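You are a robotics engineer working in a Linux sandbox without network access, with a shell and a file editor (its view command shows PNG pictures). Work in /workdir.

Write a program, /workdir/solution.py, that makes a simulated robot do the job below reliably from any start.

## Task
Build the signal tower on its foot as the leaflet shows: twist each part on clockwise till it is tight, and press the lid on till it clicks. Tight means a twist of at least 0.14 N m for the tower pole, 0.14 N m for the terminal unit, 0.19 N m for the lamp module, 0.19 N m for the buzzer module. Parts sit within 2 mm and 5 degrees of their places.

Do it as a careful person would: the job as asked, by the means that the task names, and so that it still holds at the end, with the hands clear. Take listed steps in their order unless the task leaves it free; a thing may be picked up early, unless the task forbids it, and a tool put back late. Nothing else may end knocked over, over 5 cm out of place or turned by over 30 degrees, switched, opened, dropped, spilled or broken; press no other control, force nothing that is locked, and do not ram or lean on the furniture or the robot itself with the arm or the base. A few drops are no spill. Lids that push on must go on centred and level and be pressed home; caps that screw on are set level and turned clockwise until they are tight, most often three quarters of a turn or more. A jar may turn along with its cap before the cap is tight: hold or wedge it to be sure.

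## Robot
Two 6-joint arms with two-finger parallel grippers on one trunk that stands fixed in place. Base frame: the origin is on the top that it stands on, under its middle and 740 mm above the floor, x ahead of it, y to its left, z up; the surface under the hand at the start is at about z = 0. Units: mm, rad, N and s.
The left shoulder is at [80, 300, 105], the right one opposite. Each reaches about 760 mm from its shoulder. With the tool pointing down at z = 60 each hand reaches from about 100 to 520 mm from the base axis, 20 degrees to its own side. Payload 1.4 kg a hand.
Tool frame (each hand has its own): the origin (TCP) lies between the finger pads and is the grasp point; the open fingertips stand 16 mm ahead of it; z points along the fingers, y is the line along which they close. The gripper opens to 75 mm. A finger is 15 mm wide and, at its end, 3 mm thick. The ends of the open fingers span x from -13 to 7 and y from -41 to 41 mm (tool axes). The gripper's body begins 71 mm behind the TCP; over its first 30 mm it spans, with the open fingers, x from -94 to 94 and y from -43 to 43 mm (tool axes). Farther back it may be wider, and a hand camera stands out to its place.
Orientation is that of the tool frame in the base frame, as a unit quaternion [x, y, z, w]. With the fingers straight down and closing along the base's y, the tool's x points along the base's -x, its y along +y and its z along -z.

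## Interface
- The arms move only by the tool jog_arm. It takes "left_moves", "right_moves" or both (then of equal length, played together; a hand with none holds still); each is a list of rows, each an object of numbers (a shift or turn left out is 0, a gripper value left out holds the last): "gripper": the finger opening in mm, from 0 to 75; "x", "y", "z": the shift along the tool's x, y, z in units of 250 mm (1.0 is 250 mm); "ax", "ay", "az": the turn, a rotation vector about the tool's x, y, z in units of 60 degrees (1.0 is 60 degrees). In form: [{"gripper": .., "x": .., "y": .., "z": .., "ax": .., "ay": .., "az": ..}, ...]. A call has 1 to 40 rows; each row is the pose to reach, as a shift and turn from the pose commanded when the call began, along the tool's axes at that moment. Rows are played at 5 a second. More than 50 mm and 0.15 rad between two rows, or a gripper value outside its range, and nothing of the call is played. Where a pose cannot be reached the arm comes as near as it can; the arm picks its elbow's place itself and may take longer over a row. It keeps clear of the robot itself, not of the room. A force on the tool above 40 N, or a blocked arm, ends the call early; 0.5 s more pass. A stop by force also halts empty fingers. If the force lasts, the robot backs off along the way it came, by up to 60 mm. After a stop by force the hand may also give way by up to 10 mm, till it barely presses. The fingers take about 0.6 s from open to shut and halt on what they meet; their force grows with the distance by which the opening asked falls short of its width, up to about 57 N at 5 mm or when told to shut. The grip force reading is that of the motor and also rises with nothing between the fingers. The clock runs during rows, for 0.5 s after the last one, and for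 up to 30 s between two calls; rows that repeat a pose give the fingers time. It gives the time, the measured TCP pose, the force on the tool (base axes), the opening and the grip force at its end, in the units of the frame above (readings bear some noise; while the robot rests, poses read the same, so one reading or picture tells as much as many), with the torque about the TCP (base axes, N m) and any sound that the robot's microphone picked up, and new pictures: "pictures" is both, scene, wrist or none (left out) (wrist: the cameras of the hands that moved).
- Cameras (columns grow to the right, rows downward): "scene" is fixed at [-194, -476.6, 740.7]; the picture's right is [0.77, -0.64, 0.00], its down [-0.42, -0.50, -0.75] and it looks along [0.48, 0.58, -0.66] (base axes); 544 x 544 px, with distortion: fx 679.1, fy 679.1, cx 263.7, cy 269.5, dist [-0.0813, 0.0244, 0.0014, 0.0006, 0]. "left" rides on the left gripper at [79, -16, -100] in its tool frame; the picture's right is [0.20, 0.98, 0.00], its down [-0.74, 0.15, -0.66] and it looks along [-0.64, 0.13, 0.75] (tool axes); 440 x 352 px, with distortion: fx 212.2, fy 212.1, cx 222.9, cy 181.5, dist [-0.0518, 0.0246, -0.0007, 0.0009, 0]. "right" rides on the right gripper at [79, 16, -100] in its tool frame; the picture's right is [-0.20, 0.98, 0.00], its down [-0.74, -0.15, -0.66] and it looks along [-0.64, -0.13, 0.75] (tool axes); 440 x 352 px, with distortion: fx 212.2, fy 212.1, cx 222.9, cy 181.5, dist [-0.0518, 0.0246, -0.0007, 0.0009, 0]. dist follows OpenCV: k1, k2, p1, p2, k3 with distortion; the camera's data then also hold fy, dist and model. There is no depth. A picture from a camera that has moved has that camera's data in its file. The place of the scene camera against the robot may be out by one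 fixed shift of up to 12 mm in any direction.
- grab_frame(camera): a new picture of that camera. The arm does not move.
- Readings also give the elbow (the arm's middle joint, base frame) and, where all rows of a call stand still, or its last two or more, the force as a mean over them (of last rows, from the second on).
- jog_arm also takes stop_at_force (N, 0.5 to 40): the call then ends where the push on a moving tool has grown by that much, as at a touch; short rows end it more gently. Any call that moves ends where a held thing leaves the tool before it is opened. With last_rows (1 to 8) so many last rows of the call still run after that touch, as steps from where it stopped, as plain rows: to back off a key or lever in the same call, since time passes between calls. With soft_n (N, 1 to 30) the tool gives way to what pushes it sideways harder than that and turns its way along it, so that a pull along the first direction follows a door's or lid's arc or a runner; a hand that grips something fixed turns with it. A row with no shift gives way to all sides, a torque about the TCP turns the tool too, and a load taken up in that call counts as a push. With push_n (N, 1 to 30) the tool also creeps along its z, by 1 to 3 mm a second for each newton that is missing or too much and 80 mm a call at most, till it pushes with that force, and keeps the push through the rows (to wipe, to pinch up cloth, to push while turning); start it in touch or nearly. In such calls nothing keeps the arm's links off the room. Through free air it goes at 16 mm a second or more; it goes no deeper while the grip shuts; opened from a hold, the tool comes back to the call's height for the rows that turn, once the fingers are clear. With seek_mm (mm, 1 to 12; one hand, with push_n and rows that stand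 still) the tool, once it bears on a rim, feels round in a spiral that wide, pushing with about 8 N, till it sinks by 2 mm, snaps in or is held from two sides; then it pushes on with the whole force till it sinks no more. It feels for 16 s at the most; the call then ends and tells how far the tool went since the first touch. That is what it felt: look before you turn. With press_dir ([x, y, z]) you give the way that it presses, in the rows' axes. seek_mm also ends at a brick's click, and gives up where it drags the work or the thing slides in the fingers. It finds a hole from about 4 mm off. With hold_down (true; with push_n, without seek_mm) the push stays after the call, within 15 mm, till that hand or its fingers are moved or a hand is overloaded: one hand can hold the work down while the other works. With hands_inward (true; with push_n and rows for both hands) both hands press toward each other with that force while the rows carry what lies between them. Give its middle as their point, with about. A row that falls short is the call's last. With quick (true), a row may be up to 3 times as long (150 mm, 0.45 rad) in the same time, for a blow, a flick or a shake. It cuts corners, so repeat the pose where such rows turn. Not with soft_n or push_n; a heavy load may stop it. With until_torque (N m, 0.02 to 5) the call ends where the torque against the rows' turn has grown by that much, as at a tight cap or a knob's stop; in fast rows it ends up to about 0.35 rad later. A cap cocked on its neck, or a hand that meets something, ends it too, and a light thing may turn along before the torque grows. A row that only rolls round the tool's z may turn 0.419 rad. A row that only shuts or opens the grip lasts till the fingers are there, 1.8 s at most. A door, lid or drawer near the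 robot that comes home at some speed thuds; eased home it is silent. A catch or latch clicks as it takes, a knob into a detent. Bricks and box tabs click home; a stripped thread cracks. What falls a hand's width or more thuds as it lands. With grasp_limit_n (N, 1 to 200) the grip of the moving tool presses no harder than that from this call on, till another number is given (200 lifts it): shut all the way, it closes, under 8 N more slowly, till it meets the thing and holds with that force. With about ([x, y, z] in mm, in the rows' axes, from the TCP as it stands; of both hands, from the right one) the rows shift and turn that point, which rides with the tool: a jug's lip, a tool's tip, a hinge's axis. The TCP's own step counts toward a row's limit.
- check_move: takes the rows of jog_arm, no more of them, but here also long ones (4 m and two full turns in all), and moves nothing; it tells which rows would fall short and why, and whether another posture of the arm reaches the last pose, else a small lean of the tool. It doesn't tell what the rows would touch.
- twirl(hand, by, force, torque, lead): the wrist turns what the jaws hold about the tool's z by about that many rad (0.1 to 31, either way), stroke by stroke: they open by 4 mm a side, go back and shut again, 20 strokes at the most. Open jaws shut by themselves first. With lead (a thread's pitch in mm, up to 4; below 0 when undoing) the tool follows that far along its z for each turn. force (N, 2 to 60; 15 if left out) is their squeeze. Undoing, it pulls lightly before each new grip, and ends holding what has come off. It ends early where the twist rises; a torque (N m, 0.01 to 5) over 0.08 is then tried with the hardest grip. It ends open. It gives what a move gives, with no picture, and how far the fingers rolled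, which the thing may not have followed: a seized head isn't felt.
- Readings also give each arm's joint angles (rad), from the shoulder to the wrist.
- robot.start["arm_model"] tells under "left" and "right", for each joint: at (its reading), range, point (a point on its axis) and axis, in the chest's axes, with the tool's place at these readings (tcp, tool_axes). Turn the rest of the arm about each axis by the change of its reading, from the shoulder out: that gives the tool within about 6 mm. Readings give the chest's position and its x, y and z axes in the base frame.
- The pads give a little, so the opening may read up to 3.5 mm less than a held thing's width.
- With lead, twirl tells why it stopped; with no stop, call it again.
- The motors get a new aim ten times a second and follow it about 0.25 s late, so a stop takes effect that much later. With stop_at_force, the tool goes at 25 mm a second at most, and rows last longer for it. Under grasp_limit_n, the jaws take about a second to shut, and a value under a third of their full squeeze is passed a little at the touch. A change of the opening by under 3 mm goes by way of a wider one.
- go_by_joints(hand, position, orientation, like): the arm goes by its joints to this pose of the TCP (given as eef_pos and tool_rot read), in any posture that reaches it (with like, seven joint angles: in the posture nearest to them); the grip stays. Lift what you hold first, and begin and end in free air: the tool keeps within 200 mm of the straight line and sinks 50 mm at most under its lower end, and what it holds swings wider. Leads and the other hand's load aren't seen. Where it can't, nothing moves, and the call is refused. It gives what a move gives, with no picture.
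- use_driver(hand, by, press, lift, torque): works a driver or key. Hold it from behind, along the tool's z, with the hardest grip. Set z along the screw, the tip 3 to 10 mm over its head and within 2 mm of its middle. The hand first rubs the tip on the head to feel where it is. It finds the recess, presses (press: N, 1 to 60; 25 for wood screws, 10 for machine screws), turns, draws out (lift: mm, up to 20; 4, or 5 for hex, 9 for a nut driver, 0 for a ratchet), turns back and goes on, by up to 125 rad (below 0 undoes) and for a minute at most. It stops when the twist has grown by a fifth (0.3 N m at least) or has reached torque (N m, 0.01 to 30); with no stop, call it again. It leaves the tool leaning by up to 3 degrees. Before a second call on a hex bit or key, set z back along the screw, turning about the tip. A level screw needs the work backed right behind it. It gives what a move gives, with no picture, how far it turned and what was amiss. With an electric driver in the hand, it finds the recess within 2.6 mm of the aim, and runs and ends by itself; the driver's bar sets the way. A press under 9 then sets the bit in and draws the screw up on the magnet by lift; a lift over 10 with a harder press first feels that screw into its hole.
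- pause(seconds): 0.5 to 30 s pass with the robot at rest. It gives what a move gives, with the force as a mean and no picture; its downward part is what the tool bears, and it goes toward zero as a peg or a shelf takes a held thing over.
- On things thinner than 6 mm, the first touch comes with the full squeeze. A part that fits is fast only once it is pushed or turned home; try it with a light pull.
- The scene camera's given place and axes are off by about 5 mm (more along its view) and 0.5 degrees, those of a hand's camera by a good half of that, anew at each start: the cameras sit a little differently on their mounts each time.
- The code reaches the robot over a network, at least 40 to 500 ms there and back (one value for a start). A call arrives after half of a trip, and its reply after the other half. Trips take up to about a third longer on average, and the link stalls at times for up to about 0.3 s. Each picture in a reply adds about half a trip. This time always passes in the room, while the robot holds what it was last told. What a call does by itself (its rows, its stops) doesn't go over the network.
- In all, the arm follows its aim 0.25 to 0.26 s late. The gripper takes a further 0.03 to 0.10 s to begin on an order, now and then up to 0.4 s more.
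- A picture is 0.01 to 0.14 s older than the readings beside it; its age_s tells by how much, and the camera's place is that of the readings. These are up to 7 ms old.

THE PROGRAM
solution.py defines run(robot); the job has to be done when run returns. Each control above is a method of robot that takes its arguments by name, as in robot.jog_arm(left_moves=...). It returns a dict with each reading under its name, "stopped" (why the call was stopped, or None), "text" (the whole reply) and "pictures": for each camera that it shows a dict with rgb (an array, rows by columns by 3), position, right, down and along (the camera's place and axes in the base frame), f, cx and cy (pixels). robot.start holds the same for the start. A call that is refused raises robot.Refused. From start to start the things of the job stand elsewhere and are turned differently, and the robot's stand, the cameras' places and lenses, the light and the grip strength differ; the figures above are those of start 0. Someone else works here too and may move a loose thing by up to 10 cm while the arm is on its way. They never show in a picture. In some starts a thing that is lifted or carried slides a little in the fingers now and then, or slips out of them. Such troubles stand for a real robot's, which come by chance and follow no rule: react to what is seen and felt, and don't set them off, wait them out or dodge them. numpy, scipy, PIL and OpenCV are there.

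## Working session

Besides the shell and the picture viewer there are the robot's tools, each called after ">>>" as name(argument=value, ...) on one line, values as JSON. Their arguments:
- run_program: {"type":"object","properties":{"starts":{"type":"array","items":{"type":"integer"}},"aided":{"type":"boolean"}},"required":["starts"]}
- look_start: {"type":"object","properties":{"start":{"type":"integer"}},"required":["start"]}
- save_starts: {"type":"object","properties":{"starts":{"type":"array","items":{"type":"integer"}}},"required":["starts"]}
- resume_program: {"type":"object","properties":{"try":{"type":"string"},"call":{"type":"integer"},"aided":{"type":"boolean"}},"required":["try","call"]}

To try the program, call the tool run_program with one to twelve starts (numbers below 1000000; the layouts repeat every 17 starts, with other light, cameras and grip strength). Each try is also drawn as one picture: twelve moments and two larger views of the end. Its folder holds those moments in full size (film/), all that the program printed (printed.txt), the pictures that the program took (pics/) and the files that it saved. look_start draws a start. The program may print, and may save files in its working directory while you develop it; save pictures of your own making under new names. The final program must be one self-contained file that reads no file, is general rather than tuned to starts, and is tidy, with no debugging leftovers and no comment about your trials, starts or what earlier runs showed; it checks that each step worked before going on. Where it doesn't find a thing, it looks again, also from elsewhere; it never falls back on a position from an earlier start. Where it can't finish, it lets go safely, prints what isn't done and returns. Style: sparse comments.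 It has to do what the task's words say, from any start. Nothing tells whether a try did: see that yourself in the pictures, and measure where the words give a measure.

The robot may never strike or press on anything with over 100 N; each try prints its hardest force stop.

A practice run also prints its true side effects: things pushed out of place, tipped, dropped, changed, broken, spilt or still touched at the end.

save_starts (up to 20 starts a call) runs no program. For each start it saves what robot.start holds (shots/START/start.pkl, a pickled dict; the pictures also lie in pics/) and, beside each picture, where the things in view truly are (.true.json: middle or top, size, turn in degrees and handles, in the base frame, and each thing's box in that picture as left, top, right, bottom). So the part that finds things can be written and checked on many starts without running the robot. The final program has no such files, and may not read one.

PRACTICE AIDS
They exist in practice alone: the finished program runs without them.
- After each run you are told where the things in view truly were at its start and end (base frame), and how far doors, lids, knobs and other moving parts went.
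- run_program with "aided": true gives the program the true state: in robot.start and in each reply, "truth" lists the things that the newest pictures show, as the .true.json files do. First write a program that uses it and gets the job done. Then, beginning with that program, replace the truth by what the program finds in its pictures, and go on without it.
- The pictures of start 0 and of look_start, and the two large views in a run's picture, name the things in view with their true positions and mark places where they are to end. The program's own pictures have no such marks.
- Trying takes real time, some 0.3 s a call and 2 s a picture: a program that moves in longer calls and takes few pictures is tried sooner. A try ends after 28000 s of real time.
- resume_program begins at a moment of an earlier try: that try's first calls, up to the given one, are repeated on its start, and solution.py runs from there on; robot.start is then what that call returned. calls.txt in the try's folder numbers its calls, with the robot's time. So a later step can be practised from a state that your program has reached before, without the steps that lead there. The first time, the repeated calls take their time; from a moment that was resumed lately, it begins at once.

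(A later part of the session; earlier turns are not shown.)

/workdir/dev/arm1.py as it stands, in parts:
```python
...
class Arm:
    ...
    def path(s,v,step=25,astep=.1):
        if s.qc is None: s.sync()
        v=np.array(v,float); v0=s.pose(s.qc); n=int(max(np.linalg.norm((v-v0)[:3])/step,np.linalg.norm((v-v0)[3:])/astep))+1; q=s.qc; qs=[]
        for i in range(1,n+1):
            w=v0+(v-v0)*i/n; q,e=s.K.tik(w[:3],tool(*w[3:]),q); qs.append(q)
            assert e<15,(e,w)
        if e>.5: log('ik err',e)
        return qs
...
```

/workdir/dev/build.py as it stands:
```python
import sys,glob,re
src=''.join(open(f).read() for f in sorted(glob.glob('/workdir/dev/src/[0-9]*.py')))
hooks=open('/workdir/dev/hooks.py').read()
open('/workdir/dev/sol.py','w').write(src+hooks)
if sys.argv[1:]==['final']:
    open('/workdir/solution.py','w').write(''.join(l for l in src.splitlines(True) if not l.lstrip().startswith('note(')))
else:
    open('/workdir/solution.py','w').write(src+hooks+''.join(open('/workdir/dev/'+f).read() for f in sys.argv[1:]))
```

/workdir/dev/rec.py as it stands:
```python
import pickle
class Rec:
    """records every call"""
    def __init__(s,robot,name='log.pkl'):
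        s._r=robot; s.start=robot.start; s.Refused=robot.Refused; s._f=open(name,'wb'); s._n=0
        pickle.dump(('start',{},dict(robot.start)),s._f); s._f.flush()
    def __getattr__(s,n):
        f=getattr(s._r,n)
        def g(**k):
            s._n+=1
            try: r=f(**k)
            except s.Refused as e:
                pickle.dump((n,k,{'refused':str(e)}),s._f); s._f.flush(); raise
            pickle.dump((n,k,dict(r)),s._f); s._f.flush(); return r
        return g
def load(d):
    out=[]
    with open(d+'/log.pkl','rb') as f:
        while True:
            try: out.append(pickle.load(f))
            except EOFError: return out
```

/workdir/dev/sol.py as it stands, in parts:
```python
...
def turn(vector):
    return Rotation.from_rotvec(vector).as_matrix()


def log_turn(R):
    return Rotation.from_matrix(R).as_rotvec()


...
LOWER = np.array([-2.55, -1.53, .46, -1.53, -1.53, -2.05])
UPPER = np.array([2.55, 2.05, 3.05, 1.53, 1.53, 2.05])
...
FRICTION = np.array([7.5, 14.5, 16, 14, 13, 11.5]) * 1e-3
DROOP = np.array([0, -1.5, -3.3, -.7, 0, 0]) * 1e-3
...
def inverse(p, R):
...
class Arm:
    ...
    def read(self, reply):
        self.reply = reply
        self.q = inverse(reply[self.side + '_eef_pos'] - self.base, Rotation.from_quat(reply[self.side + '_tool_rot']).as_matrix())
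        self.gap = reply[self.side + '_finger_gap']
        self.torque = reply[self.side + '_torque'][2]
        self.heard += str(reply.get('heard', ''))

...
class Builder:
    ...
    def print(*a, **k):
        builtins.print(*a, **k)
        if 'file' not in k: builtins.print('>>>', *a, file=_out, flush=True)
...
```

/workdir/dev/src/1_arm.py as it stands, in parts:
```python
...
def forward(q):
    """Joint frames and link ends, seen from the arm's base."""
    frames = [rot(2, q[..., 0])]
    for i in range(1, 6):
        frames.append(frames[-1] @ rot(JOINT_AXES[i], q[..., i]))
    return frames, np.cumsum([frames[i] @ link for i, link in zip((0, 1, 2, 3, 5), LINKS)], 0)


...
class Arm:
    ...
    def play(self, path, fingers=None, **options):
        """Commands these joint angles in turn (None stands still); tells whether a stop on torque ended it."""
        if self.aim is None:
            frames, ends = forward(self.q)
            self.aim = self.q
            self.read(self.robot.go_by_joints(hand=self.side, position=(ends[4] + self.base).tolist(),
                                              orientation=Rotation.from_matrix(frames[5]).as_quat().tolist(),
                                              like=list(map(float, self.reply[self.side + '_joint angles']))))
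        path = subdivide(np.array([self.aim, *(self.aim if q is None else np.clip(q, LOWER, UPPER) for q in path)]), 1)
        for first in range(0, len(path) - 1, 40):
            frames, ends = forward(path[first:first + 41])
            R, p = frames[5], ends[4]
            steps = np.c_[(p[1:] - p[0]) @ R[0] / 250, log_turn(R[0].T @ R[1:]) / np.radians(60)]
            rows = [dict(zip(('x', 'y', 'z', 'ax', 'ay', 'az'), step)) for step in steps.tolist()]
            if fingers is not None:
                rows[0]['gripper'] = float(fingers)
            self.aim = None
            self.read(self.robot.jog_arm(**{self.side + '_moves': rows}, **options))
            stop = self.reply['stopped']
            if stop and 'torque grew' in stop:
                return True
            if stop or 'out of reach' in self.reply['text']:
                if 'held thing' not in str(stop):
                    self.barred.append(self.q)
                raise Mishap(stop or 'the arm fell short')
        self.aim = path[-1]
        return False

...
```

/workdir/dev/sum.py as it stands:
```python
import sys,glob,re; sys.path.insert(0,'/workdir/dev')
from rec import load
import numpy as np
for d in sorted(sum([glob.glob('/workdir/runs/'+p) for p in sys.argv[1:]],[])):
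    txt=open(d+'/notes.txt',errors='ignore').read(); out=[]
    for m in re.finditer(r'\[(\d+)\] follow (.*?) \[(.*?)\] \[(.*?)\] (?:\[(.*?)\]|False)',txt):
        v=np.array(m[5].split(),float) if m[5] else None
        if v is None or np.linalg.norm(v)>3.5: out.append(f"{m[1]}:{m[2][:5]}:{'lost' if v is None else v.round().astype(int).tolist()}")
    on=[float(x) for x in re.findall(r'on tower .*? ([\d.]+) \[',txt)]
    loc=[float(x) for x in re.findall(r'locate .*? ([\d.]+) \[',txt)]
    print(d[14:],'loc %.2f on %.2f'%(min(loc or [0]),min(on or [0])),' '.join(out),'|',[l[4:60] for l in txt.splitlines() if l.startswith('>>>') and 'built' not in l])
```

```bash
cd /workdir; cat > dev/jl.py <<'EOF'
import sys,glob; sys.path.insert(0,'/workdir/dev')
from sol import *; from rec import load
np.set_printoptions(suppress=True,precision=0,linewidth=200)
L=load(glob.glob('/workdir/runs/'+sys.argv[1])[0])
class F: start=L[0][2]
arms={s:Arm(F,s) for s in ('left','right')}; cmd={}; seg={'left':[], 'right':[]}; first={}
def flush(s,i):
    if len(seg[s])>3:
        a=np.array(seg[s]); print(s[0],first[s],i,len(a),'lo',np.percentile(a,5,axis=0),'hi',np.percentile(a,95,axis=0),'mid',(np.percentile(a,5,axis=0)+np.percentile(a,95,axis=0))/2, np.array2string(arms[s].q,precision=1))
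    seg[s]=[]
for i in range(1,len(L)):
    n,k,r=L[i]
    if 'refused' in r: continue
    s='left' if 'left_moves' in k or k.get('hand')=='left' else 'right'; A=arms[s]
    if n.startswith('go'):
        flush(s,i); first[s]=i
        cmd[s]=(np.array(k['position']),Rotation.from_quat(k['orientation']).as_matrix())
    else:
        row=k[s+'_moves'][-1]; p,R=cmd[s]; cmd[s]=(p+R@[row[c]*250 for c in 'xyz'],R@turn(np.radians(60)*np.array([row[c] for c in ('ax','ay','az')])))
    A.read(r)
    aim=inverse(cmd[s][0]-A.base,cmd[s][1])
    if not r['stopped']: seg[s].append((aim-A.q)*1e3)
    if len(seg[s])>=int(sys.argv[2]): flush(s,i); first[s]='+%d'%i
for s in seg: flush(s,len(L))
EOF
python3 dev/jl.py 040_start2 25
```

```text
l 1 44 25 lo [-11. -14. -22. -22. -14. -19.] hi [10. 21. 20. 13. 17. 16.] mid [-1.  3. -1. -5.  2. -2.] [-0.8  0.6  1.3  0.9  0.  -0. ]
l +44 69 25 lo [ -7. -20. -20. -18. -14. -18.] hi [ 5. 20. 20. 14.  6.  9.] mid [-1. -0.  0. -2. -4. -4.] [-0.7  0.2  1.9  1.2 -0.3 -1.9]
l +69 94 25 lo [ -6.  -0. -22.  -4. -11. -21.] hi [ 0. 27.  2. 15. 13. 25.] mid [ -3.  13. -10.   6.   1.   2.] [-0.7  0.2  1.9  1.1 -0.3 -1.9]
l +94 119 25 lo [ -4. -22. -25. -35. -10. -18.] hi [ 5. 24. 25. 18. 18. 24.] mid [ 0.  1. -0. -8.  4.  3.] [-0.5  0.1  1.8  1.2  0.  -1.9]
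l +119 144 25 lo [ -2. -19. -20. -17.  -9. -11.] hi [ 6. 13. 22.  7. 15. 35.] mid [ 2. -3.  1. -5.  3. 12.] [-0.8  0.1  1.9  1.2  0.1  1.8]
l +144 169 25 lo [ -6. -18. -19. -18.  -2. -18.] hi [ 6.  7. 18.  8. 17. 48.] mid [-0. -5. -0. -5.  7. 15.] [-0.7  0.2  1.8  1.2  0.   0.9]
r 3 177 25 lo [ -9. -14. -22. -22. -15. -23.] hi [ 7. 18. 20. 11.  7. 20.] mid [-1.  2. -1. -5. -4. -1.] [ 0.5 -0.1  2.5 -0.2  0.   0. ]
r +177 202 23 lo [ -2. -31. -30. -34. -21. -12.] hi [ 6. 20. 33. 20. 17. 20.] mid [ 2. -6.  1. -7. -2.  4.] [1.2 0.3 1.6 0.5 0.5 0.5]
l +169 231 25 lo [ -2. -29. -31. -13. -33. -25.] hi [ 9. 21. 18. 30.  1. 13.] mid [  4.  -4.  -6.   9. -16.  -6.] [-0.9 -0.1  1.8  1.1 -0.8 -1.2]
r 202 273 25 lo [ -8. -32. -32. -27. -20. -13.] hi [ 2. 24. 20. 24.  6.  9.] mid [-3. -4. -6. -1. -7. -2.] [ 0.9  0.5  0.9  1.1 -0.7 -0.9]
r +273 285 10 lo [ -4. -12. -25. -18. -17.  -4.] hi [ 6. 24. 22. 29. 24. 28.] mid [ 1.  6. -1.  6.  4. 12.] [1.2 0.4 1.2 0.9 0.6 0.6]
l +231 292 25 lo [ -4.  -4. -37.  -9. -29. -29.] hi [14. 26. 12. 32. 10. 17.] mid [  5.  11. -12.  12. -10.  -6.] [-0.1 -0.6  2.6  0.3 -0.2 -0.2]
l +292 317 25 lo [ 11. -23. -37.   2. -30. -24.] hi [31. 32. 20. 51. 21.  6.] mid [21.  4. -9. 27. -4. -9.] [-0.9 -0.2  1.6  1.2 -0.7 -0.9]
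l +317 342 25 lo [ 14.   8. -34.   4. -12. -28.] hi [28. 26.  3. 33. 19.  3.] mid [ 21.  17. -16.  19.   3. -12.] [-0.9 -0.2  1.7  1.2 -0.7 -0.9]
l +342 367 25 lo [ 19.   8. -32.   0. -14. -26.] hi [29. 31.  6. 33. 23.  1.] mid [ 24.  19. -13.  16.   5. -13.] [-0.9 -0.2  1.7  1.2 -0.7 -0.9]
l +367 392 25 lo [ 21.   3. -36.  -0. -15. -23.] hi [30. 31. -1. 34. 22.  2.] mid [ 26.  17. -19.  17.   3. -10.] [-0.9 -0.2  1.6  1.2 -0.7 -0.9]
l +392 417 25 lo [  5.  -1. -35.  -5. -12. -27.] hi [26. 35.  3. 38. 29. 35.] mid [ 15.  17. -16.  16.   9.   4.] [-1.  -0.2  2.6 -0.1  0.   0. ]
l +417 442 25 lo [ 11.  -0. -34.  -7. -18. -30.] hi [21. 30.  5. 44. 10. -6.] mid [ 16.  15. -14.  18.  -4. -18.] [-0.6 -0.4  1.7  1.   0.   0. ]
l +442 467 25 lo [ 13.   8. -36.  -4. -12. -21.] hi [22. 31.  4. 34. 10.  3.] mid [ 18.  19. -16.  15.  -1.  -9.] [-0.6 -0.4  1.7  1.   0.   0. ]
l +467 492 25 lo [ 11.   9. -33.   6. -13. -16.] hi [26. 32.  6. 31. 14. -3.] mid [ 18.  21. -14.  18.   1.  -9.] [-0.6 -0.4  1.7  1.   0.   0. ]
l +492 517 25 lo [ 16.  10. -36.   5. -10. -19.] hi [22. 31.  3. 31. 11.  6.] mid [ 19.  21. -16.  18.   1.  -6.] [-0.6 -0.4  1.7  0.9  0.   0.1]
l +517 542 25 lo [ 14.   9. -45.  12. -15. -22.] hi [25. 32.  1. 41. 10.  3.] mid [ 20.  20. -22.  26.  -2. -10.] [-0.6 -0.4  1.8  0.9  0.   0. ]
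l +542 567 25 lo [ 15.  11. -41.   2. -16. -18.] hi [25. 32.  1. 38. 10.  4.] mid [ 20.  21. -20.  20.  -3.  -7.] [-0.6 -0.3  1.7  1.   0.1  0. ]
l +567 592 25 lo [ 12.  13. -37.   5. -10. -22.] hi [23. 30.  6. 36.  9.  3.] mid [ 17.  21. -16.  20.  -1. -10.] [-0.6 -0.4  1.7  1.   0.   0. ]
l +592 617 25 lo [ 14.   8. -35.   1. -14. -17.] hi [26. 33.  7. 32. 12.  5.] mid [ 20.  21. -14.  17.  -1.  -6.] [-0.6 -0.3  1.7  1.   0.1  0.1]
l +617 642 25 lo [ 14.   8. -37.   8. -15. -22.] hi [26. 34.  2. 35. 10.  5.] mid [ 20.  21. -17.  21.  -2.  -9.] [-0.6 -0.3  1.7  1.   0.   0. ]
l +642 667 25 lo [ 11.  10. -33.   2. -14. -18.] hi [25. 31.  6. 32. 11.  3.] mid [ 18.  20. -13.  17.  -2.  -8.] [-0.6 -0.3  1.7  1.   0.   0. ]
l +667 692 25 lo [ 13.  12. -37.   3. -14. -21.] hi [21. 30.  3. 32.  8.  3.] mid [ 17.  21. -17.  18.  -3.  -9.] [-0.6 -0.4  1.7  1.   0.   0. ]
r 285 733 25 lo [ -6. -23. -20. -23. -11.  -9.] hi [ 6. 17. 17. 19. 12. 11.] mid [ 0. -3. -2. -2.  1.  1.] [ 1.1  0.3  1.   1.  -0.  -0.1]
l +692 754 23 lo [  4. -16. -25.  -6. -18. -32.] hi [20. 29. 10. 43. 13.  4.] mid [ 12.   7.  -7.  19.  -2. -14.] [ 0.4 -0.4  2.   1.4  0.   0. ]
r +733 754 20 lo [ -3. -22. -29. -20. -10. -10.] hi [ 5. 15. 34. 23. 14.  8.] mid [ 1. -3.  2.  2.  2. -1.] [-0.4 -0.4  2.   1.4 -0.  -0. ]
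```

```bash
cd /workdir; python3 dev/jq.py 040_start2 286 304 | cut -c1-170; python3 - <<'EOF'
import sys,glob; sys.path.insert(0,'/workdir/dev')
from rec import load
L=load('/workdir/runs/040_start2')
for i in range(286,300):
    n,k,r=L[i]
    print(i,n,{a:b for a,b in k.items() if 'moves' not in a}, r['time_s'], r['stopped'], r['text'].split('\n')[0][:200])
EOF
```

```text
right [1.22 0.39 1.21 0.86 0.6  0.64]
286 2 aim [  6.  20. -22.  29.  24.  45.] q [0. 0. 0. 0. 0. 0.] lag [  6.  20. -22.  29.  24.  45.] [293.  128.4 203.5]
287 1 aim [ 0. -0.  0. -0. -0.  0.] q [-1.  1. -4.  4.  1. -1.] lag [ 1. -1.  4. -4. -1.  1.] [293.4 128.1 203.9]
288 3 aim [ 0. -0.  0. -0. -0.  0.] q [-1. -0. -1.  0. -1. -3.] lag [ 1.  0.  1. -0.  1.  3.] [293.3 128.2 203.9]
289 1 aim [ 0. -0.  0. -0. -0.  0.] q [-1. -0. -1.  0. -1. -3.] lag [ 1.  0.  1. -0.  1.  3.] [293.3 128.2 203.9]
290 4 aim [  -3.   90. -312.  249.   11.   32.] q [  -3.   75. -303.  238.    7.   27.] lag [-1. 15. -9. 11.  4.  5.] [293.9 126.1 248.8]
291 25 aim [-1634.  -839.   843.   499.  -619.  -682.] q [-1627.  -831.   831.   487.  -606.  -668.] lag [ -6.  -8.  12.  12. -13. -14.] [ 204.7 -362.4  152.7]
292 13 aim [-1331. -1000.  1421.  -562.  -818.  -820.] q [-1347.  -996.  1405.  -561.  -785.  -828.] lag [ 16.  -4.  16.  -1. -33.   8.] [325.9 289.1  80. ]
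293 1 aim [-1331. -1000.  1421.  -562.  -818.  -820.] q [-1349.  -996.  1407.  -578.  -790.  -827.] lag [ 18.  -5.  14.  15. -28.   7.] [328.4 289.2  81.4]
294 5 aim [-1339.  -888.  1580.  -808.  -809.  -831.] q [-1351.  -883.  1559.  -815.  -787.  -825.] lag [ 12.  -5.  22.   6. -22.  -6.] [326.9 288.5  30.1]
295 1 aim [-1339.  -888.  1580.  -808.  -809.  -831.] q [-1352.  -883.  1561.  -824.  -790.  -827.] lag [ 13.  -5.  19.  15. -19.  -4.] [327.9 288.4  30.6]
296 2 aim [-1340.  -859.  1604.  -859.  -825.  -846.] q [-1351.  -858.  1584.  -866.  -796.  -835.] lag [ 11.  -1.  20.   7. -29. -11.] [327.  289.4  22.2]
297 2 aim [-1336.  -882.  1611.  -844.  -839.  -847.] q [-1349.  -857.  1593.  -875.  -809.  -836.] lag [ 13. -26.  19.  31. -30. -11.] [325.9 292.2  20.2]
298 2 aim [-1334.  -893.  1611.  -821.  -840.  -847.] q [-1348.  -871.  1595.  -873.  -810.  -835.] lag [ 14. -22.  17.  52. -30. -12.] [326.2 292.8  22.8]
299 2 aim [-1333.  -861.  1578.  -819.  -840.  -847.] q [-1347.  -857.  1594.  -871.  -810.  -837.] lag [ 14.  -3. -16.  52. -30. -10.] [324.8 292.9  19.3]
300 2 aim [-1333.  -871.  1578.  -819.  -840.  -847.] q [-1347.  -858.  1593.  -870.  -812.  -836.] lag [ 15. -13. -15.  50. -28. -11.] [324.8 293.2  19.5]
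301 2 aim [-1332.  -881.  1578.  -819.  -840.  -847.] q [-1347.  -858.  1593.  -866.  -811.  -836.] lag [ 15. -23. -14.  47. -29. -11.] [324.4 293.3  19.3]
302 2 aim [-1332.  -891.  1578.  -819.  -840.  -847.] q [-1350.  -869.  1593.  -867.  -816.  -839.] lag [ 18. -22. -15.  48. -24.  -8.] [325.2 293.   21.9]
303 3 aim [-1332.  -891.  1578.  -819.  -840.  -847.] q [-1347.  -872.  1591.  -862.  -816.  -837.] lag [ 15. -19. -13.  42. -24. -10.] [325.2 294.   22.7]
304 3 aim [-1332.  -891.  1578.  -819.  -840.  -847.] q [-1348.  -872.  1591.  -861.  -817.  -838.] lag [ 16. -19. -13.  42. -23.  -9.] [325.1 293.7  22.7]
286 jog_arm {} 622.4 None time_s: 622.4
287 jog_arm {} 623.3 None time_s: 623.3
288 jog_arm {'grasp_limit_n': 200} 624.8 None time_s: 624.8
289 jog_arm {'pictures': 'wrist'} 625.7 None time_s: 625.7
290 jog_arm {} 627.4 None time_s: 627.4
291 jog_arm {} 633.4 None time_s: 633.4
292 jog_arm {} 636.8 None time_s: 636.8
293 jog_arm {'pictures': 'wrist'} 637.7 None time_s: 637.7
294 jog_arm {} 639.5 None time_s: 639.5
295 jog_arm {'pictures': 'wrist'} 640.5 None time_s: 640.5
296 jog_arm {} 641.7 None time_s: 641.7
297 jog_arm {} 642.8 None time_s: 642.8
298 jog_arm {} 643.9 None time_s: 643.9
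299 jog_arm {} 645.0 None time_s: 645.0
```

```bash
cd /workdir; python3 - <<'EOF'
import sys,glob; sys.path.insert(0,'/workdir/dev')
from sol import *; from rec import load
np.set_printoptions(suppress=True,precision=1,linewidth=200)
L=load('/workdir/runs/040_start2')
class F: start=L[0][2]
arms={s:Arm(F,s) for s in ('left','right')}; cmd={}
for i in range(1,296):
    n,k,r=L[i]
    if 'refused' in r: continue
    s='left' if 'left_moves' in k or k.get('hand')=='left' else 'right'; A=arms[s]
    if n.startswith('go'): cmd[s]=(np.array(k['position']),Rotation.from_quat(k['orientation']).as_matrix())
    else:
        row=k[s+'_moves'][-1]; p,R=cmd[s]; cmd[s]=(p+R@[row[c]*250 for c in 'xyz'],R@turn(np.radians(60)*np.array([row[c] for c in ('ax','ay','az')])))
    A.read(r)
    if s=='left' and i>222:
        aim=inverse(cmd[s][0]-A.base,cmd[s][1])
        Rm=Rotation.from_quat(r[s+'_tool_rot']).as_matrix()
        print(i,len(k.get(s+'_moves',[])),r['time_s'],'lag',((aim-A.q)*1e3).round(),'dp',cmd[s][0]-r[s+'_eef_pos'],'dR',(1e3*log_turn(cmd[s][1]@Rm.T)).round(),r['stopped'] or '',np.array2string(A.q,precision=2))
print(L[244][2]['text'][:1500])
EOF
```

```text
223 19 517.2 lag [ -3.  24. -36.  36. -34. -34.] dp [3.9 1.3 5.2] dR [ 17. -20.  30.]  [-0.94 -0.1   1.71  1.24 -0.75 -1.14]
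224 1 518.1 lag [ -2.  22. -32.  27. -31. -26.] dp [4.2 0.3 5. ] dR [ 13. -21.  24.]  [-0.94 -0.09  1.71  1.25 -0.75 -1.15]
225 2 519.5 lag [  8.  -4.  -1.  -5. -19. -13.] dp [4.2 2.4 3.1] dR [ -7. -24.  22.]  [-0.94 -0.09  1.8   1.18 -0.76 -1.17]
226 2 520.6 lag [  6.  10. -25.  23. -25. -15.] dp [4.2 3.4 5.7] dR [ 11. -19.  23.]  [-0.94 -0.09  1.79  1.18 -0.76 -1.17]
227 1 521.5 lag [  6.  10. -25.  23. -25. -15.] dp [4.2 3.4 5.7] dR [ 11. -19.  23.]  [-0.94 -0.09  1.79  1.18 -0.76 -1.17]
228 2 522.9 lag [  2. -13.   6.  -2. -23.  -5.] dp [2.  4.  3.8] dR [  2. -25.  12.]  [-0.94 -0.1   1.84  1.14 -0.76 -1.16]
229 2 524.0 lag [  1.  -8. -19.  22. -33. -13.] dp [3.  4.5 9.5] dR [  5. -32.  20.]  [-0.94 -0.1   1.84  1.13 -0.75 -1.16]
230 2 525.1 lag [  2.  14. -22.  29. -32. -19.] dp [3.3 3.9 4. ] dR [ 23. -17.  23.]  [-0.94 -0.1   1.83  1.14 -0.76 -1.17]
231 2 526.2 lag [  2.  18. -25.  25. -28. -21.] dp [4.2 1.9 4. ] dR [ 16. -17.  24.]  [-0.94 -0.1   1.84  1.15 -0.77 -1.17]
232 2 527.5 lag [  3.  22. -29.   2. -27. -21.] dp [ 7.7 -2.6  4.9] dR [ -3. -29.  25.]  [-0.94 -0.1   1.84  1.13 -0.77 -1.17]
233 2 528.9 lag [  3.  20. -30.  19. -26. -20.] dp [5.4 0.1 4.7] dR [  9. -20.  23.]  [-0.94 -0.1   1.83  1.13 -0.77 -1.17]
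234 2 530.0 lag [  3.  18. -28.  27. -24. -16.] dp [3.6 2.1 4.2] dR [ 17. -12.  20.]  [-0.94 -0.09  1.83  1.13 -0.77 -1.18]
235 1 530.9 lag [  3.  18. -28.  27. -24. -16.] dp [3.6 2.1 4.2] dR [ 17. -12.  20.]  [-0.94 -0.09  1.83  1.13 -0.77 -1.18]
236 2 532.1 lag [ 8. -0. -9. 23. 11.  0.] dp [-1.6  3.4  0.8] dR [ 5. 17.  5.]  [-0.94 -0.11  1.85  1.13 -0.76 -1.16]
237 2 533.2 lag [  3.  11. -25.  31.   3. -21.] dp [-0.   0.6  2.8] dR [-1.  7. 18.]  [-0.93 -0.11  1.85  1.13 -0.76 -1.16]
238 2 534.4 lag [ -4.  20. -33.  29. -17. -28.] dp [ 2.3 -1.5  4.5] dR [  4. -11.  20.]  [-0.94 -0.11  1.84  1.14 -0.76 -1.16]
239 2 535.5 lag [  1.  26. -37.  30. -24. -33.] dp [ 4.8 -0.6  4.6] dR [  7. -16.  30.]  [-0.93 -0.11  1.84  1.14 -0.76 -1.16]
240 2 536.6 lag [ -5.  28. -39.  33. -30. -29.] dp [ 4.  -1.2  4.9] dR [ 15. -18.  22.]  [-0.93 -0.1   1.84  1.14 -0.76 -1.16]
241 2 537.7 lag [ -4.  23. -33.  26. -27. -22.] dp [ 3.9 -1.   4.8] dR [ 13. -18.  18.]  [-0.94 -0.1   1.83  1.15 -0.76 -1.17]
242 2 538.8 lag [  4.  -6.  -0.   0. -26. -19.] dp [3.5 3.3 3.9] dR [ -3. -28.  25.]  [-0.93 -0.11  1.84  1.13 -0.77 -1.17]
243 1 539.7 lag [  4.  -4.  -3.   3. -25. -21.] dp [3.4 3.3 3.7] dR [ -2. -26.  25.]  [-0.93 -0.11  1.84  1.13 -0.77 -1.17]
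244 5 541.6 lag [  1.   4.  12. -10.   1. -10.] dp [ 0.2 -0.2 -4.2] dR [-3.  1.  8.]  [-0.94 -0.11  1.88  1.09 -0.77 -1.16]
245 1 542.5 lag [  1.   4.  12.  -9.   0. -13.] dp [ 0.2 -0.2 -4.2] dR [-4.  1. 10.]  [-0.94 -0.11  1.88  1.09 -0.77 -1.16]
246 3 544.0 lag [ -1.   5.  10.  -7.  -0. -16.] dp [-0.1 -0.7 -4.2] dR [-4.  1. 10.]  [-0.93 -0.11  1.88  1.09 -0.77 -1.16]
247 5 545.7 lag [12.  4.  7.  2. 33. -1.] dp [-1.9 -0.2 -5.8] dR [-8. 29. -6.]  [-0.89 -0.32  2.09  0.75 -0.61 -0.68]
248 9 548.4 lag [  2.  25. -13.  21.   6.  10.] dp [-0.2  0.1 -4.7] dR [20. 24. -9.]  [-0.59 -0.48  2.24  0.53  0.13  0.11]
249 18 552.7 lag [  0.  25. -13.  20.  -0.  19.] dp [ 0.6  0.5 -4.6] dR [ 19.  16. -12.]  [-0.43 -0.39  2.16  0.64  0.53  0.52]
250 18 557.0 lag [ 12.  15. -13.  43. -16.  59.] dp [ 1.   6.7 -4.1] dR [ 29.  -8. -20.]  [-0.35 -0.18  1.98  0.92  0.81  1.  ]
251 1 557.9 lag [ 1. -0.  1. -0. -1.  1.] dp [ 0.2  0.4 -0.3] dR [ 1. -1.  1.]  [-0.35 -0.18  1.98  0.92  0.81  1.  ]
252 3 559.4 lag [ 3. -0.  0.  0. -1.  0.] dp [ 0.5  0.9 -0.2] dR [ 1. -0.  3.]  [-0.35 -0.18  1.98  0.92  0.81  1.  ]
253 1 560.3 lag [ 3. -0.  0.  0. -1.  0.] dp [ 0.5  0.9 -0.2] dR [ 1. -0.  3.]  [-0.35 -0.18  1.98  0.92  0.81  1.  ]
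254 4 561.9 lag [  2.   6. -21.  15. -20. -18.] dp [2.  2.6 2.5] dR [16.  7. 22.]  [-0.35 -0.18  1.81  1.09  0.78  1.01]
255 24 567.8 lag [ 15.   5.   5.  20. -22. -20.] dp [-7.1  2.6 -1.7] dR [ 7. 35. 37.]  [ 0.37 -0.39  2.03  1.36  0.03  0.02]
292 13 636.8 lag [ 16.  -4.  16.  -1. -33.   8.] dp [-3.6 10.6 -4.7] dR [30. 10. 35.]  [-0.13 -0.6   2.61  0.3  -0.19 -0.19]
293 1 637.7 lag [ 18.  -5.  14.  15. -28.   7.] dp [-6.1 10.5 -6.1] dR [27. 23. 35.]  [-0.13 -0.6   2.61  0.28 -0.19 -0.19]
294 5 639.5 lag [ 12.  -5.  22.   6. -22.  -6.] dp [-7.4  7.4 -7.3] dR [14. 20. 32.]  [-0.13 -0.49  2.77  0.05 -0.19 -0.19]
295 1 640.5 lag [ 13.  -5.  19.  15. -19.  -4.] dp [-8.4  7.5 -7.8] dR [14. 27. 30.]  [-0.13 -0.49  2.77  0.04 -0.19 -0.19]
time_s: 541.6
left_eef_pos: [299.4, 120.0, 159.6]
left_tool_rot: [-0.155, 0.907, 0.073, 0.385]
left_force: [0.2, -3.2, 5.6]
left_torque: [0.04, 0.25, 0.06]
left_finger_gap: 48.2
left_grip_force: 57.4
left_joint angles: [0.937, -0.112, 0.0, 1.881, 1.093, 2.337, 1.161]
left_elbow: [54.0, 308.0, 367.0]
right_eef_pos: [199.6, -361.1, 151.7]
right_tool_rot: [0.185, 0.978, -0.014, 0.091]
right_force: [1.1, 0.2, 0.7]
right_torque: [-0.04, -0.04, -0.09]
right_finger_gap: 71.4
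right_grip_force: 0.0
right_joint angles: [-0.417, -0.45, 0.0, 2.049, 1.36, 1.555, -0.042]
right_elbow: [-26.9, -261.0, 343.0]
left joints allow a turn about the tool's z of: [3.491, -0.873]
chest position: [0.0, -0.1, 105.1]
chest axes: [[1.0, 0.0, 0.0], [0.0, 1.0, 0.0], [0.0, 0.0, 1.0]]
```

```bash
cd /workdir; cat > dev/drift.py <<'EOF'
import sys,glob; sys.path.insert(0,'/workdir/dev')
from sol import *; from rec import load
np.set_printoptions(suppress=True,precision=0,linewidth=200)
L=load(glob.glob('/workdir/runs/'+sys.argv[1])[0]); side=sys.argv[2]; a,b=int(sys.argv[3]),int(sys.argv[4])
class F: start=L[0][2]
arms={s:Arm(F,s) for s in ('left','right')}; cmd={}
for i in range(1,min(b,len(L))):
    n,k,r=L[i]
    if 'refused' in r: continue
    s='left' if 'left_moves' in k or k.get('hand')=='left' else 'right'; A=arms[s]
    if s!=side: continue
    A.read(r)
    if n.startswith('go'):
        cmd[s]=(np.array(k['position']),Rotation.from_quat(k['orientation']).as_matrix())
        if i>=a: print(i,'SYNC')
        continue
    p,R=cmd[s]
    poses=[(p,R)]+[(p+R@[row[c]*250 for c in 'xyz'],R@turn(np.radians(60)*np.array([row[c] for c in ('ax','ay','az')]))) for row in k[s+'_moves']]
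    cmd[s]=poses[-1]
    Q=np.array([inverse(p-A.base,R) for p,R in poses])
    if i<a or len(Q)<5: continue
    d=Q[-1]-Q[-4]
    res=Q[-1]-A.q-DROOP-FRICTION*np.clip(d/.01,-1,1)
    print(i,len(Q)-1,'res',res*1e3,'margin',(np.minimum(Q-LOWER,UPPER-Q).min(0)*1e2).clip(0,99),'T' if 'until_torque' in k else '',r['stopped'] or '')
EOF
python3 dev/drift.py 040_start2 left 150 440
```

```text
151 40 res [ -4.  11.   3. -12.   6.  27.] margin [99. 99. 99. 32. 99. 17.] T 
155 35 res [ 1. -1. -5.  0.  5. -9.] margin [99. 99. 99. 32. 99. 17.]  
158 27 res [  5.   5.  10. -23.  12.  17.] margin [99. 99. 99. 32. 99. 17.] T 
159 18 res [ -0.   3.  11. -16.  11.  31.] margin [99. 99. 99. 37. 99. 99.] T 
170 4 res [ -7. -11.  -3.   3.  16.  13.] margin [99. 99. 99. 18. 99. 99.]  
171 25 res [ -1.   5.  -5.   8. -10.  -4.] margin [99. 99. 99. 14. 99. 99.]  
209 13 res [ 11. -10.   7.  -7.  -7.  10.] margin [99. 99. 66. 14. 99. 99.]  
211 5 res [  4. -15.   4.   6. -10.   2.] margin [99. 99. 54. 99. 99. 99.]  
222 4 res [ 2. -8.  1. 17. -5.  0.] margin [99. 99. 55. 99. 99. 99.]  
223 19 res [  5.  11. -17.  23. -21. -22.] margin [99. 99. 71. 26. 75. 87.]  
244 5 res [-3. 20. -1.  4.  6. -1.] margin [99. 99. 99. 40. 74. 86.]  
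247 5 res [  5.  20.  -5.  16.  20. -12.] margin [99. 99. 95. 45. 76. 88.] T 
248 9 res [-6. 12.  6.  7. -7. -1.] margin [99. 99. 80. 78. 95. 99.] T 
249 18 res [ -7.  12.   7.   7. -13.   7.] margin [99. 99. 80. 87. 99. 99.] T 
250 18 res [  6.   2.   7.  29. -29.  48.] margin [99. 99. 87. 57. 73. 99.] T 
254 4 res [  5.  -7.  -2.   2. -33. -30.] margin [99. 99. 99. 43. 72. 99.]  
255 24 res [ 7. -8. -7. 19. -9. -9.] margin [99. 98. 99. 15. 77. 99.]  
292 13 res [  9.  10.   3.  14. -20.  -3.] margin [99. 92. 42. 15. 99. 99.]  
294 5 res [ 11. -18.   9.  21. -23.  -7.] margin [99. 92. 26. 99. 99. 99.]  
306 4 res [ 7.  6. -6. 34. -4.  2.] margin [99. 92. 26. 99. 99. 99.]  
307 24 res [ 23.  18. -18.  24.   1. -17.] margin [99. 92. 45. 19. 80. 99.]  
341 5 res [ 18.  18.  -9.  19.  21. -10.] margin [99. 99. 99. 28. 83. 99.]  
367 6 res [22. 23. -5. 14.  9. -7.] margin [99. 99. 99. 31. 84. 99.]  
393 6 res [ 19.  23. -14.  15.   1. -24.] margin [99. 99. 99. 28. 85. 99.]  
397 13 res [ 20.  27. -26.  30.  -1. -14.] margin [99. 99. 99. 32. 81. 99.]  
407 5 res [ 15.  27.  -9.   9.  15. -13.] margin [99. 99. 99. 31. 85. 99.] T 
408 9 res [ 3. 27. -4.  5. 11. 13.] margin [99. 99. 99. 63. 99. 99.] T 
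409 16 res [ 2. 22.  4.  3. 17. 26.] margin [99. 99. 99. 53. 88. 99.] T 
410 10 res [ 0. 21.  5.  9. 20. 50.] margin [99. 99. 99. 36. 75. 99.] T 
414 4 res [  7.   5.   6.   5. -16. -26.] margin [99. 99. 99. 22. 79. 99.]  
415 34 res [ 18.   5. -10.  19.   1. -17.] margin [99. 99. 59. 22. 71. 99.]  
417 5 res [  5.   2.   4.   3. -13. -24.] margin [99. 99. 46. 99. 99. 99.]  
429 4 res [ 8. 15. -8. 31.  5. -7.] margin [99. 99. 47. 99. 99. 99.]  
430 19 res [ 13.  16. -14.  22.  -4. -13.] margin [99. 93. 62. 42. 99. 99.]  
```

```bash
cd /workdir; python3 - <<'EOF'
import sys,glob; sys.path.insert(0,'/workdir/dev')
from rec import load
L=load('/workdir/runs/040_start2')
for i in range(158,172):
    n,k,r=L[i]
    print(i,n,{a:b for a,b in k.items() if 'moves' not in a and a not in('like','orientation')}, r['time_s'], r['stopped'], r['left_eef_pos'], r['left_joint angles'],r['left_torque'])
import collections
c=collections.Counter()
keys=set(L[0][2].keys())
for n,k,r in L[1:]:
    for line in r['text'].split('\n'):
        h=line.split(':')[0]
        if h not in keys: c[line[:90] if 'allow' not in line and 'mean' not in line else line[:25]]+=1
for k,v in c.most_common(30): print(v,k)
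EOF
```

```text
158 jog_arm {'until_torque': 0.28} 403.6 None [298.5, 119.2, 84.9] [0.7, 0.25, 0.0, 1.7, 1.18, 1.545, -0.464] [0.16, -0.4, 0.07]
159 jog_arm {'until_torque': 0.28} 407.9 None [299.0, 118.9, 84.5] [0.737, 0.209, 0.0, 1.749, 1.166, 1.538, -0.813] [0.02, -0.27, 0.27]
160 jog_arm {} 409.0 None [299.6, 120.6, 84.3] [0.731, 0.211, 0.0, 1.747, 1.168, 1.538, -0.813] [-0.01, -0.52, 0.24]
161 jog_arm {} 410.3 None [299.0, 119.1, 84.2] [0.737, 0.211, 0.0, 1.749, 1.168, 1.536, -0.827] [0.06, -0.52, 0.27]
162 jog_arm {} 411.6 None [299.0, 119.1, 84.5] [0.738, 0.208, 0.0, 1.751, 1.168, 1.534, -0.855] [0.1, -0.46, 0.3]
163 jog_arm {} 412.9 None [299.0, 119.0, 84.4] [0.742, 0.202, 0.0, 1.756, 1.166, 1.534, -0.881] [0.03, -0.28, 0.29]
164 jog_arm {} 414.2 None [299.2, 119.1, 84.3] [0.742, 0.197, 0.0, 1.763, 1.164, 1.529, -0.913] [0.11, -0.46, 0.26]
165 jog_arm {} 415.5 None [299.2, 119.2, 84.1] [0.745, 0.197, 0.0, 1.765, 1.166, 1.532, -0.937] [-0.12, -0.46, 0.27]
166 jog_arm {} 416.8 None [299.2, 119.0, 84.3] [0.745, 0.194, 0.0, 1.768, 1.164, 1.531, -0.949] [0.06, -0.14, 0.56]
167 jog_arm {} 417.7 None [299.7, 119.8, 84.3] [0.744, 0.194, 0.0, 1.768, 1.164, 1.532, -0.948] [0.0, -0.04, 0.14]
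168 jog_arm {'grasp_limit_n': 200} 419.2 None [299.6, 119.9, 84.3] [0.744, 0.194, 0.0, 1.768, 1.164, 1.532, -0.946] [-0.03, 0.01, 0.06]
169 jog_arm {'pictures': 'wrist'} 420.1 None [299.6, 119.9, 84.3] [0.744, 0.194, 0.0, 1.768, 1.164, 1.532, -0.948] [0.0, -0.04, 0.05]
170 jog_arm {} 421.8 None [301.8, 119.9, 126.2] [0.742, 0.187, 0.0, 1.611, 1.335, 1.532, -1.002] [-0.01, -0.08, 0.05]
171 jog_arm {} 427.7 None [205.4, 355.5, 150.7] [-0.38, -0.394, 0.0, 2.023, 1.377, 1.555, -0.009] [-0.04, -0.09, -0.06]
622 left joints allow a turn 
127 right joints allow a turn
6 right_mean force: [0.25, 
4 right_mean force: [-0.04,
4 right_mean force: [0.42, 
4 right_mean force: [-0.03,
4 right_mean force: [0.26, 
4 right_mean force: [0.27, 
3 left_mean force: [1.43, -
3 right_mean force: [0.58, 
3 right_mean force: [0.24, 
3 right_mean force: [0.28, 
3 right_mean force: [0.12, 
3 right_mean force: [0.23, 
3 right_mean force: [0.04, 
3 right_mean force: [0.02, 
3 right_mean force: [0.65, 
3 right_mean force: [0.47, 
3 right_mean force: [0.17, 
2 right_mean force: [1.65, 
2 left_mean force: [1.69, 0
2 left_mean force: [0.9, -0
2 left_mean force: [3.16, -
2 right_mean force: [1.14, 
2 right_mean force: [0.81, 
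2 right_mean force: [0.86, 
2 right_mean force: [0.84, 
2 left_mean force: [0.83, 0
2 left_mean force: [1.09, -
2 right_mean force: [0.6, -
```

```bash
cd /workdir; python3 - <<'EOF'
p='dev/src/1_arm.py'; s=open(p).read()
s=s.replace("""        if self.aim is None:
            frames, ends = forward(self.q)
            self.aim = self.q
""","""        if self.aim is None:
            # Rows count from the pose last commanded, so after a stop that pose is set anew, for each arm in its turn.
            frames, ends = forward(self.q)
            self.aim, self.other.aim = self.q, None
""")
open(p,'w').write(s)
EOF
python3 dev/build.py
```

```text
(no output)
```

>>> run_program(starts=[2,43,50,49], aided=true)

```text
start 2: the program ran to its end; ended at 822 s after 396 calls; force stops 0; side effects: none; picture: runs/042_start2/film.png
truly, at the start (base frame, mm): tower pole middle [363.0, -34.0, 30.0], turned 38.0 degrees; terminal unit middle [386.0, 69.0, 21.0], turned -154.0 degrees; lamp module middle [386.0, -150.0, 21.0], turned 62.0 degrees; lamp module middle [399.0, 399.0, 21.0], turned 96.0 degrees; lamp module middle [197.0, 101.0, 21.0], turned 58.0 degrees; buzzer module middle [322.0, 296.0, 21.0], turned -48.0 degrees; tower lid middle [245.0, 14.0, 8.0], turned -13.0 degrees; small maze ring middle [456.0, -311.0, 9.0], turned -30.0 degrees; leaflet middle [573.0, 220.0, 133.0], turned -89.0 degrees; brass nut middle [445.0, -450.0, 8.0], turned -90.0 degrees; clear cover middle [295.0, -430.0, 22.0], turned -70.0 degrees; cover rest middle [295.0, -430.0, 6.0], turned -90.0 degrees; ring binder middle [530.0, 620.0, 159.0], turned -90.0 degrees; leaflet middle [591.0, -680.0, 133.0], turned -90.0 degrees
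truly, at the end (base frame, mm): tower pole middle [300.0, 120.0, 44.0], turned 152.0 degrees; terminal unit middle [300.0, 120.0, 85.0], turned -1.0 degrees; lamp module middle [300.0, 120.0, 122.0], turned 70.0 degrees; lamp module middle [300.0, 120.0, 158.0], turned 11.0 degrees; lamp module middle [300.0, 120.0, 194.0], turned -9.0 degrees; buzzer module middle [300.0, 120.0, 230.0], turned -139.0 degrees; tower lid middle [300.0, 120.0, 254.0], turned 6.0 degrees; clear cover middle [295.0, -430.0, 22.0], turned -70.0 degrees; cover rest middle [295.0, -430.0, 6.0], turned -90.0 degrees; small maze ring middle [456.0, -311.0, 9.0], turned -30.0 degrees; brass nut middle [445.0, -450.0, 8.0], turned -90.0 degrees; leaflet middle [573.0, 220.0, 133.0], turned -89.0 degrees; ring binder middle [530.0, 620.0, 159.0], turned -90.0 degrees
red lamp: it is not where it was
The tower is built.

start 43: the program ran to its end; ended at 887 s after 418 calls; force stops 0; side effects: none; picture: runs/042_start43/film.png
truly, at the start (base frame, mm): tower pole middle [194.0, 66.0, 30.0], turned 78.0 degrees; terminal unit middle [332.0, 281.0, 21.0], turned 12.0 degrees; lamp module middle [361.0, 134.0, 21.0], turned 136.0 degrees; lamp module middle [292.0, 39.0, 21.0], turned -173.0 degrees; buzzer module middle [216.0, 319.0, 21.0], turned -18.0 degrees; tower lid middle [412.0, -106.0, 8.0], turned 68.0 degrees; small maze ring middle [456.0, -311.0, 9.0], turned -30.0 degrees; brass nut middle [445.0, -450.0, 8.0], turned -90.0 degrees; clear cover middle [295.0, -430.0, 22.0], turned -70.0 degrees; cover rest middle [295.0, -430.0, 6.0], turned -90.0 degrees; leaflet middle [575.0, 70.0, 133.0], turned -88.0 degrees; ring binder middle [530.0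, 620.0, 159.0], turned -90.0 degrees; leaflet middle [591.0, -680.0, 133.0], turned -90.0 degrees
truly, at the end (base frame, mm): tower pole middle [300.0, 120.0, 44.0], turned -138.0 degrees; terminal unit middle [300.0, 120.0, 85.0], turned 47.0 degrees; lamp module middle [300.0, 120.0, 122.0], turned -4.0 degrees; lamp module middle [300.0, 120.0, 158.0], turned 158.0 degrees; lamp module middle [300.0, 120.0, 194.0], turned 36.0 degrees; buzzer module middle [300.0, 120.0, 230.0], turned -166.0 degrees; tower lid middle [300.0, 120.0, 254.0], turned 98.0 degrees; clear cover middle [295.0, -430.0, 22.0], turned -70.0 degrees; cover rest middle [295.0, -430.0, 6.0], turned -90.0 degrees; small maze ring middle [456.0, -311.0, 9.0], turned -30.0 degrees; brass nut middle [445.0, -450.0, 8.0], turned -90.0 degrees; ring binder middle [530.0, 620.0, 159.0], turned -90.0 degrees
The tower is built.

start 50: the program ran to its end; ended at 777 s after 396 calls; force stops 0; side effects: none; picture: runs/042_start50/film.png
truly, at the start (base frame, mm): tower pole middle [309.0, 271.0, 30.0], turned -173.0 degrees; terminal unit middle [404.0, 271.0, 21.0], turned 64.0 degrees; lamp module middle [208.0, -62.0, 21.0], turned 54.0 degrees; lamp module middle [169.0, 83.0, 21.0], turned -54.0 degrees; lamp module middle [265.0, -182.0, 21.0], turned -160.0 degrees; buzzer module middle [382.0, 13.0, 21.0], turned -17.0 degrees; tower lid middle [306.0, -26.0, 8.0], turned -171.0 degrees; small maze ring middle [456.0, -311.0, 9.0], turned -30.0 degrees; leaflet middle [578.0, 209.0, 133.0], turned -91.0 degrees; brass nut middle [445.0, -450.0, 8.0], turned -90.0 degrees; clear cover middle [295.0, -430.0, 22.0], turned -70.0 degrees; cover rest middle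 [295.0, -430.0, 6.0], turned -90.0 degrees; ring binder middle [530.0, 620.0, 159.0], turned -90.0 degrees; leaflet middle [591.0, -680.0, 133.0], turned -90.0 degrees
truly, at the end (base frame, mm): tower pole middle [300.0, 120.0, 44.0], turned -90.0 degrees; terminal unit middle [300.0, 120.0, 85.0], turned 113.0 degrees; lamp module middle [300.0, 120.0, 122.0], turned 26.0 degrees; lamp module middle [300.0, 120.0, 158.0], turned -99.0 degrees; lamp module middle [300.0, 120.0, 194.0], turned -163.0 degrees; buzzer module middle [300.0, 120.0, 230.0], turned -100.0 degrees; tower lid middle [300.0, 120.0, 254.0], turned -159.0 degrees; clear cover middle [295.0, -430.0, 22.0], turned -70.0 degrees; cover rest middle [295.0, -430.0, 6.0], turned -90.0 degrees; brass nut middle [445.0, -450.0, 8.0], turned -90.0 degrees; small maze ring middle [456.0, -311.0, 9.0], turned -30.0 degrees; leaflet middle [578.0, 209.0, 133.0], turned -91.0 degrees; ring binder middle [530.0, 620.0, 159.0], turned -90.0 degrees
The tower is built.

start 49: the program ran to its end; ended at 762 s after 374 calls; force stops 0; side effects: none; picture: runs/042_start49/film.png
truly, at the start (base frame, mm): tower pole middle [225.0, -207.0, 30.0], turned 63.0 degrees; terminal unit middle [391.0, -9.0, 21.0], turned -109.0 degrees; lamp module middle [288.0, -70.0, 21.0], turned -156.0 degrees; lamp module middle [335.0, 154.0, 21.0], turned 4.0 degrees; lamp module middle [145.0, 91.0, 21.0], turned 12.0 degrees; buzzer module middle [156.0, -10.0, 21.0], turned -73.0 degrees; tower lid middle [338.0, 231.0, 8.0], turned -1.0 degrees; small maze ring middle [456.0, -411.0, 9.0], turned -30.0 degrees; ring binder middle [530.0, 520.0, 159.0], turned -90.0 degrees; clear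 cover middle [295.0, -530.0, 22.0], turned -70.0 degrees; cover rest middle [295.0, -530.0, 6.0], turned -90.0 degrees; brass nut middle [445.0, -550.0, 8.0], turned -90.0 degrees; leaflet middle [576.0, 35.0, 133.0], turned -92.0 degrees
truly, at the end (base frame, mm): tower pole middle [300.0, 20.0, 44.0], turned -142.0 degrees; terminal unit middle [300.0, 20.0, 85.0], turned -34.0 degrees; lamp module middle [300.0, 20.0, 122.0], turned -174.0 degrees; lamp module middle [300.0, 20.0, 158.0], turned -33.0 degrees; lamp module middle [300.0, 20.0, 194.0], turned -44.0 degrees; buzzer module middle [300.0, 20.0, 230.0], turned -88.0 degrees; tower lid middle [300.0, 20.0, 254.0], turned -38.0 degrees; clear cover middle [295.0, -530.0, 22.0], turned -70.0 degrees; cover rest middle [295.0, -530.0, 6.0], turned -90.0 degrees; small maze ring middle [456.0, -411.0, 9.0], turned -30.0 degrees; brass nut middle [445.0, -550.0, 8.0], turned -90.0 degrees; ring binder middle [530.0, 520.0, 159.0], turned -90.0 degrees
green lamp: it is not where it was
The tower is built.
```

```bash
cd /workdir; python3 dev/jl.py 042_start2 60 | cut -c1-150; python3 dev/sum.py '042_*'; for r in runs/042_*; do echo $r $(grep -c offset $r/notes.txt); done
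```

```text
l 5 41 18 lo [ -8. -19. -21. -20. -13. -20.] hi [11. 19. 16. 12. 18. 20.] mid [ 1. -0. -2. -4.  3.  0.] [ 0.4 -0.4  2.   1.4  0.  -0. ]
l 41 80 38 lo [ -9. -17. -17. -19. -14. -18.] hi [ 6. 26. 18. 11. 12. 16.] mid [-2.  5.  0. -4. -1. -1.] [-0.7  0.1  2.   1.  -0.3 -1.6]
l 80 89 8 lo [ -5.  -6.   8. -36. -11.   3.] hi [  4.  18.  29. -12.  12.  20.] mid [ -1.   6.  18. -24.   0.  12.] [-0.6  0.   2.1  0.8 -0.1 -0.5]
l 89 117 27 lo [ -7.   2. -20. -30. -15. -18.] hi [ 7. 25. 25. 10. 16. 23.] mid [  0.  13.   3. -10.   1.   2.] [-0.7  0.1  2.   1.1 -0.3 -1.6]
l 117 176 60 lo [ -6. -21. -21. -29. -10. -12.] hi [ 8. 23. 22. 12. 21. 32.] mid [ 1.  1.  0. -8.  5. 10.] [-0.5  0.1  1.9  1.2  0.  -1.9]
r 23 204 18 lo [-11. -18. -20. -17. -17. -25.] hi [ 8. 15. 17. 13. 10. 20.] mid [-2. -1. -1. -2. -4. -3.] [-0.4 -0.4  2.   1.4 -0.  -0. ]
r 204 238 33 lo [ -6. -30. -31. -25. -23. -15.] hi [ 5. 22. 21. 16. 15. 18.] mid [-0. -4. -5. -4. -4.  2.] [1.2 0.3 1.6 0.5 0.5 0.5]
l +176 245 27 lo [ -7. -19.  -8. -22. -10. -15.] hi [ 7.  1. 19. 10. 14. 56.] mid [ 0. -9.  5. -6.  2. 20.] [ 0.4 -0.4  2.   1.4  0.  -0. ]
r 238 279 7 lo [  0.  -9. -15.   2.  -8.  -6.] hi [ 7. 12. 11. 22. 17. 31.] mid [ 3.  2. -2. 12.  4. 12.] [-0.4 -0.4  2.   1.4 -0.  -0. ]
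l 245 286 34 lo [ -5. -19. -22. -23. -24. -15.] hi [ 8. 18. 18. 20. 20. 26.] mid [ 2. -1. -2. -2. -2.  5.] [ 0.4 -0.4  2.   1.4  0.   0. ]
r 279 296 7 lo [ -8. -13.  -7. -20. -10.  -4.] hi [ 5. 16. 14. 18.  6. 10.] mid [-1.  2.  4. -1. -2.  3.] [-0.4 -0.4  2.   1.3 -0.  -0. ]
r 296 328 31 lo [ -5. -23. -53. -24. -20. -13.] hi [ 6. 35. 18. 37. 16. 17.] mid [  1.   6. -18.   7.  -2.   2.] [1.2 0.4 1.2 0.9 0.6 0.6]
l 286 335 10 lo [ -9. -17.   2. -14. -17. -15.] hi [ 7. 14. 15. 21. 18. 23.] mid [-1. -2.  9.  3.  1.  4.] [ 0.4 -0.4  2.   1.4  0.  -0. ]
l 335 394 60 lo [ -7. -17. -26. -25. -14. -12.] hi [ 6. 17. 22. 23. 14. 19.] mid [-0. -0. -2. -1.  0.  3.] [-0.6 -0.4  1.8  0.9  0.   0. ]
r 328 397 7 lo [  1.  -5. -23.  -3.  -5.  -1.] hi [ 5. 23. 13. 24. 17. 31.] mid [ 3.  9. -5. 11.  6. 15.] [-0.4 -0.4  2.   1.4 -0.  -0. ]
042_start2 loc 0.37 on 0.59 143:termi:[0, -1, -6] | ['red lamp: it is not where it was']
042_start43 loc 0.44 on 0.62  | []
042_start49 loc 0.39 on 0.63  | ['green lamp: it is not where it was']
042_start50 loc 0.35 on 0.58  | []
runs/042_start2 28
runs/042_start43 31
runs/042_start49 31
runs/042_start50 36
```

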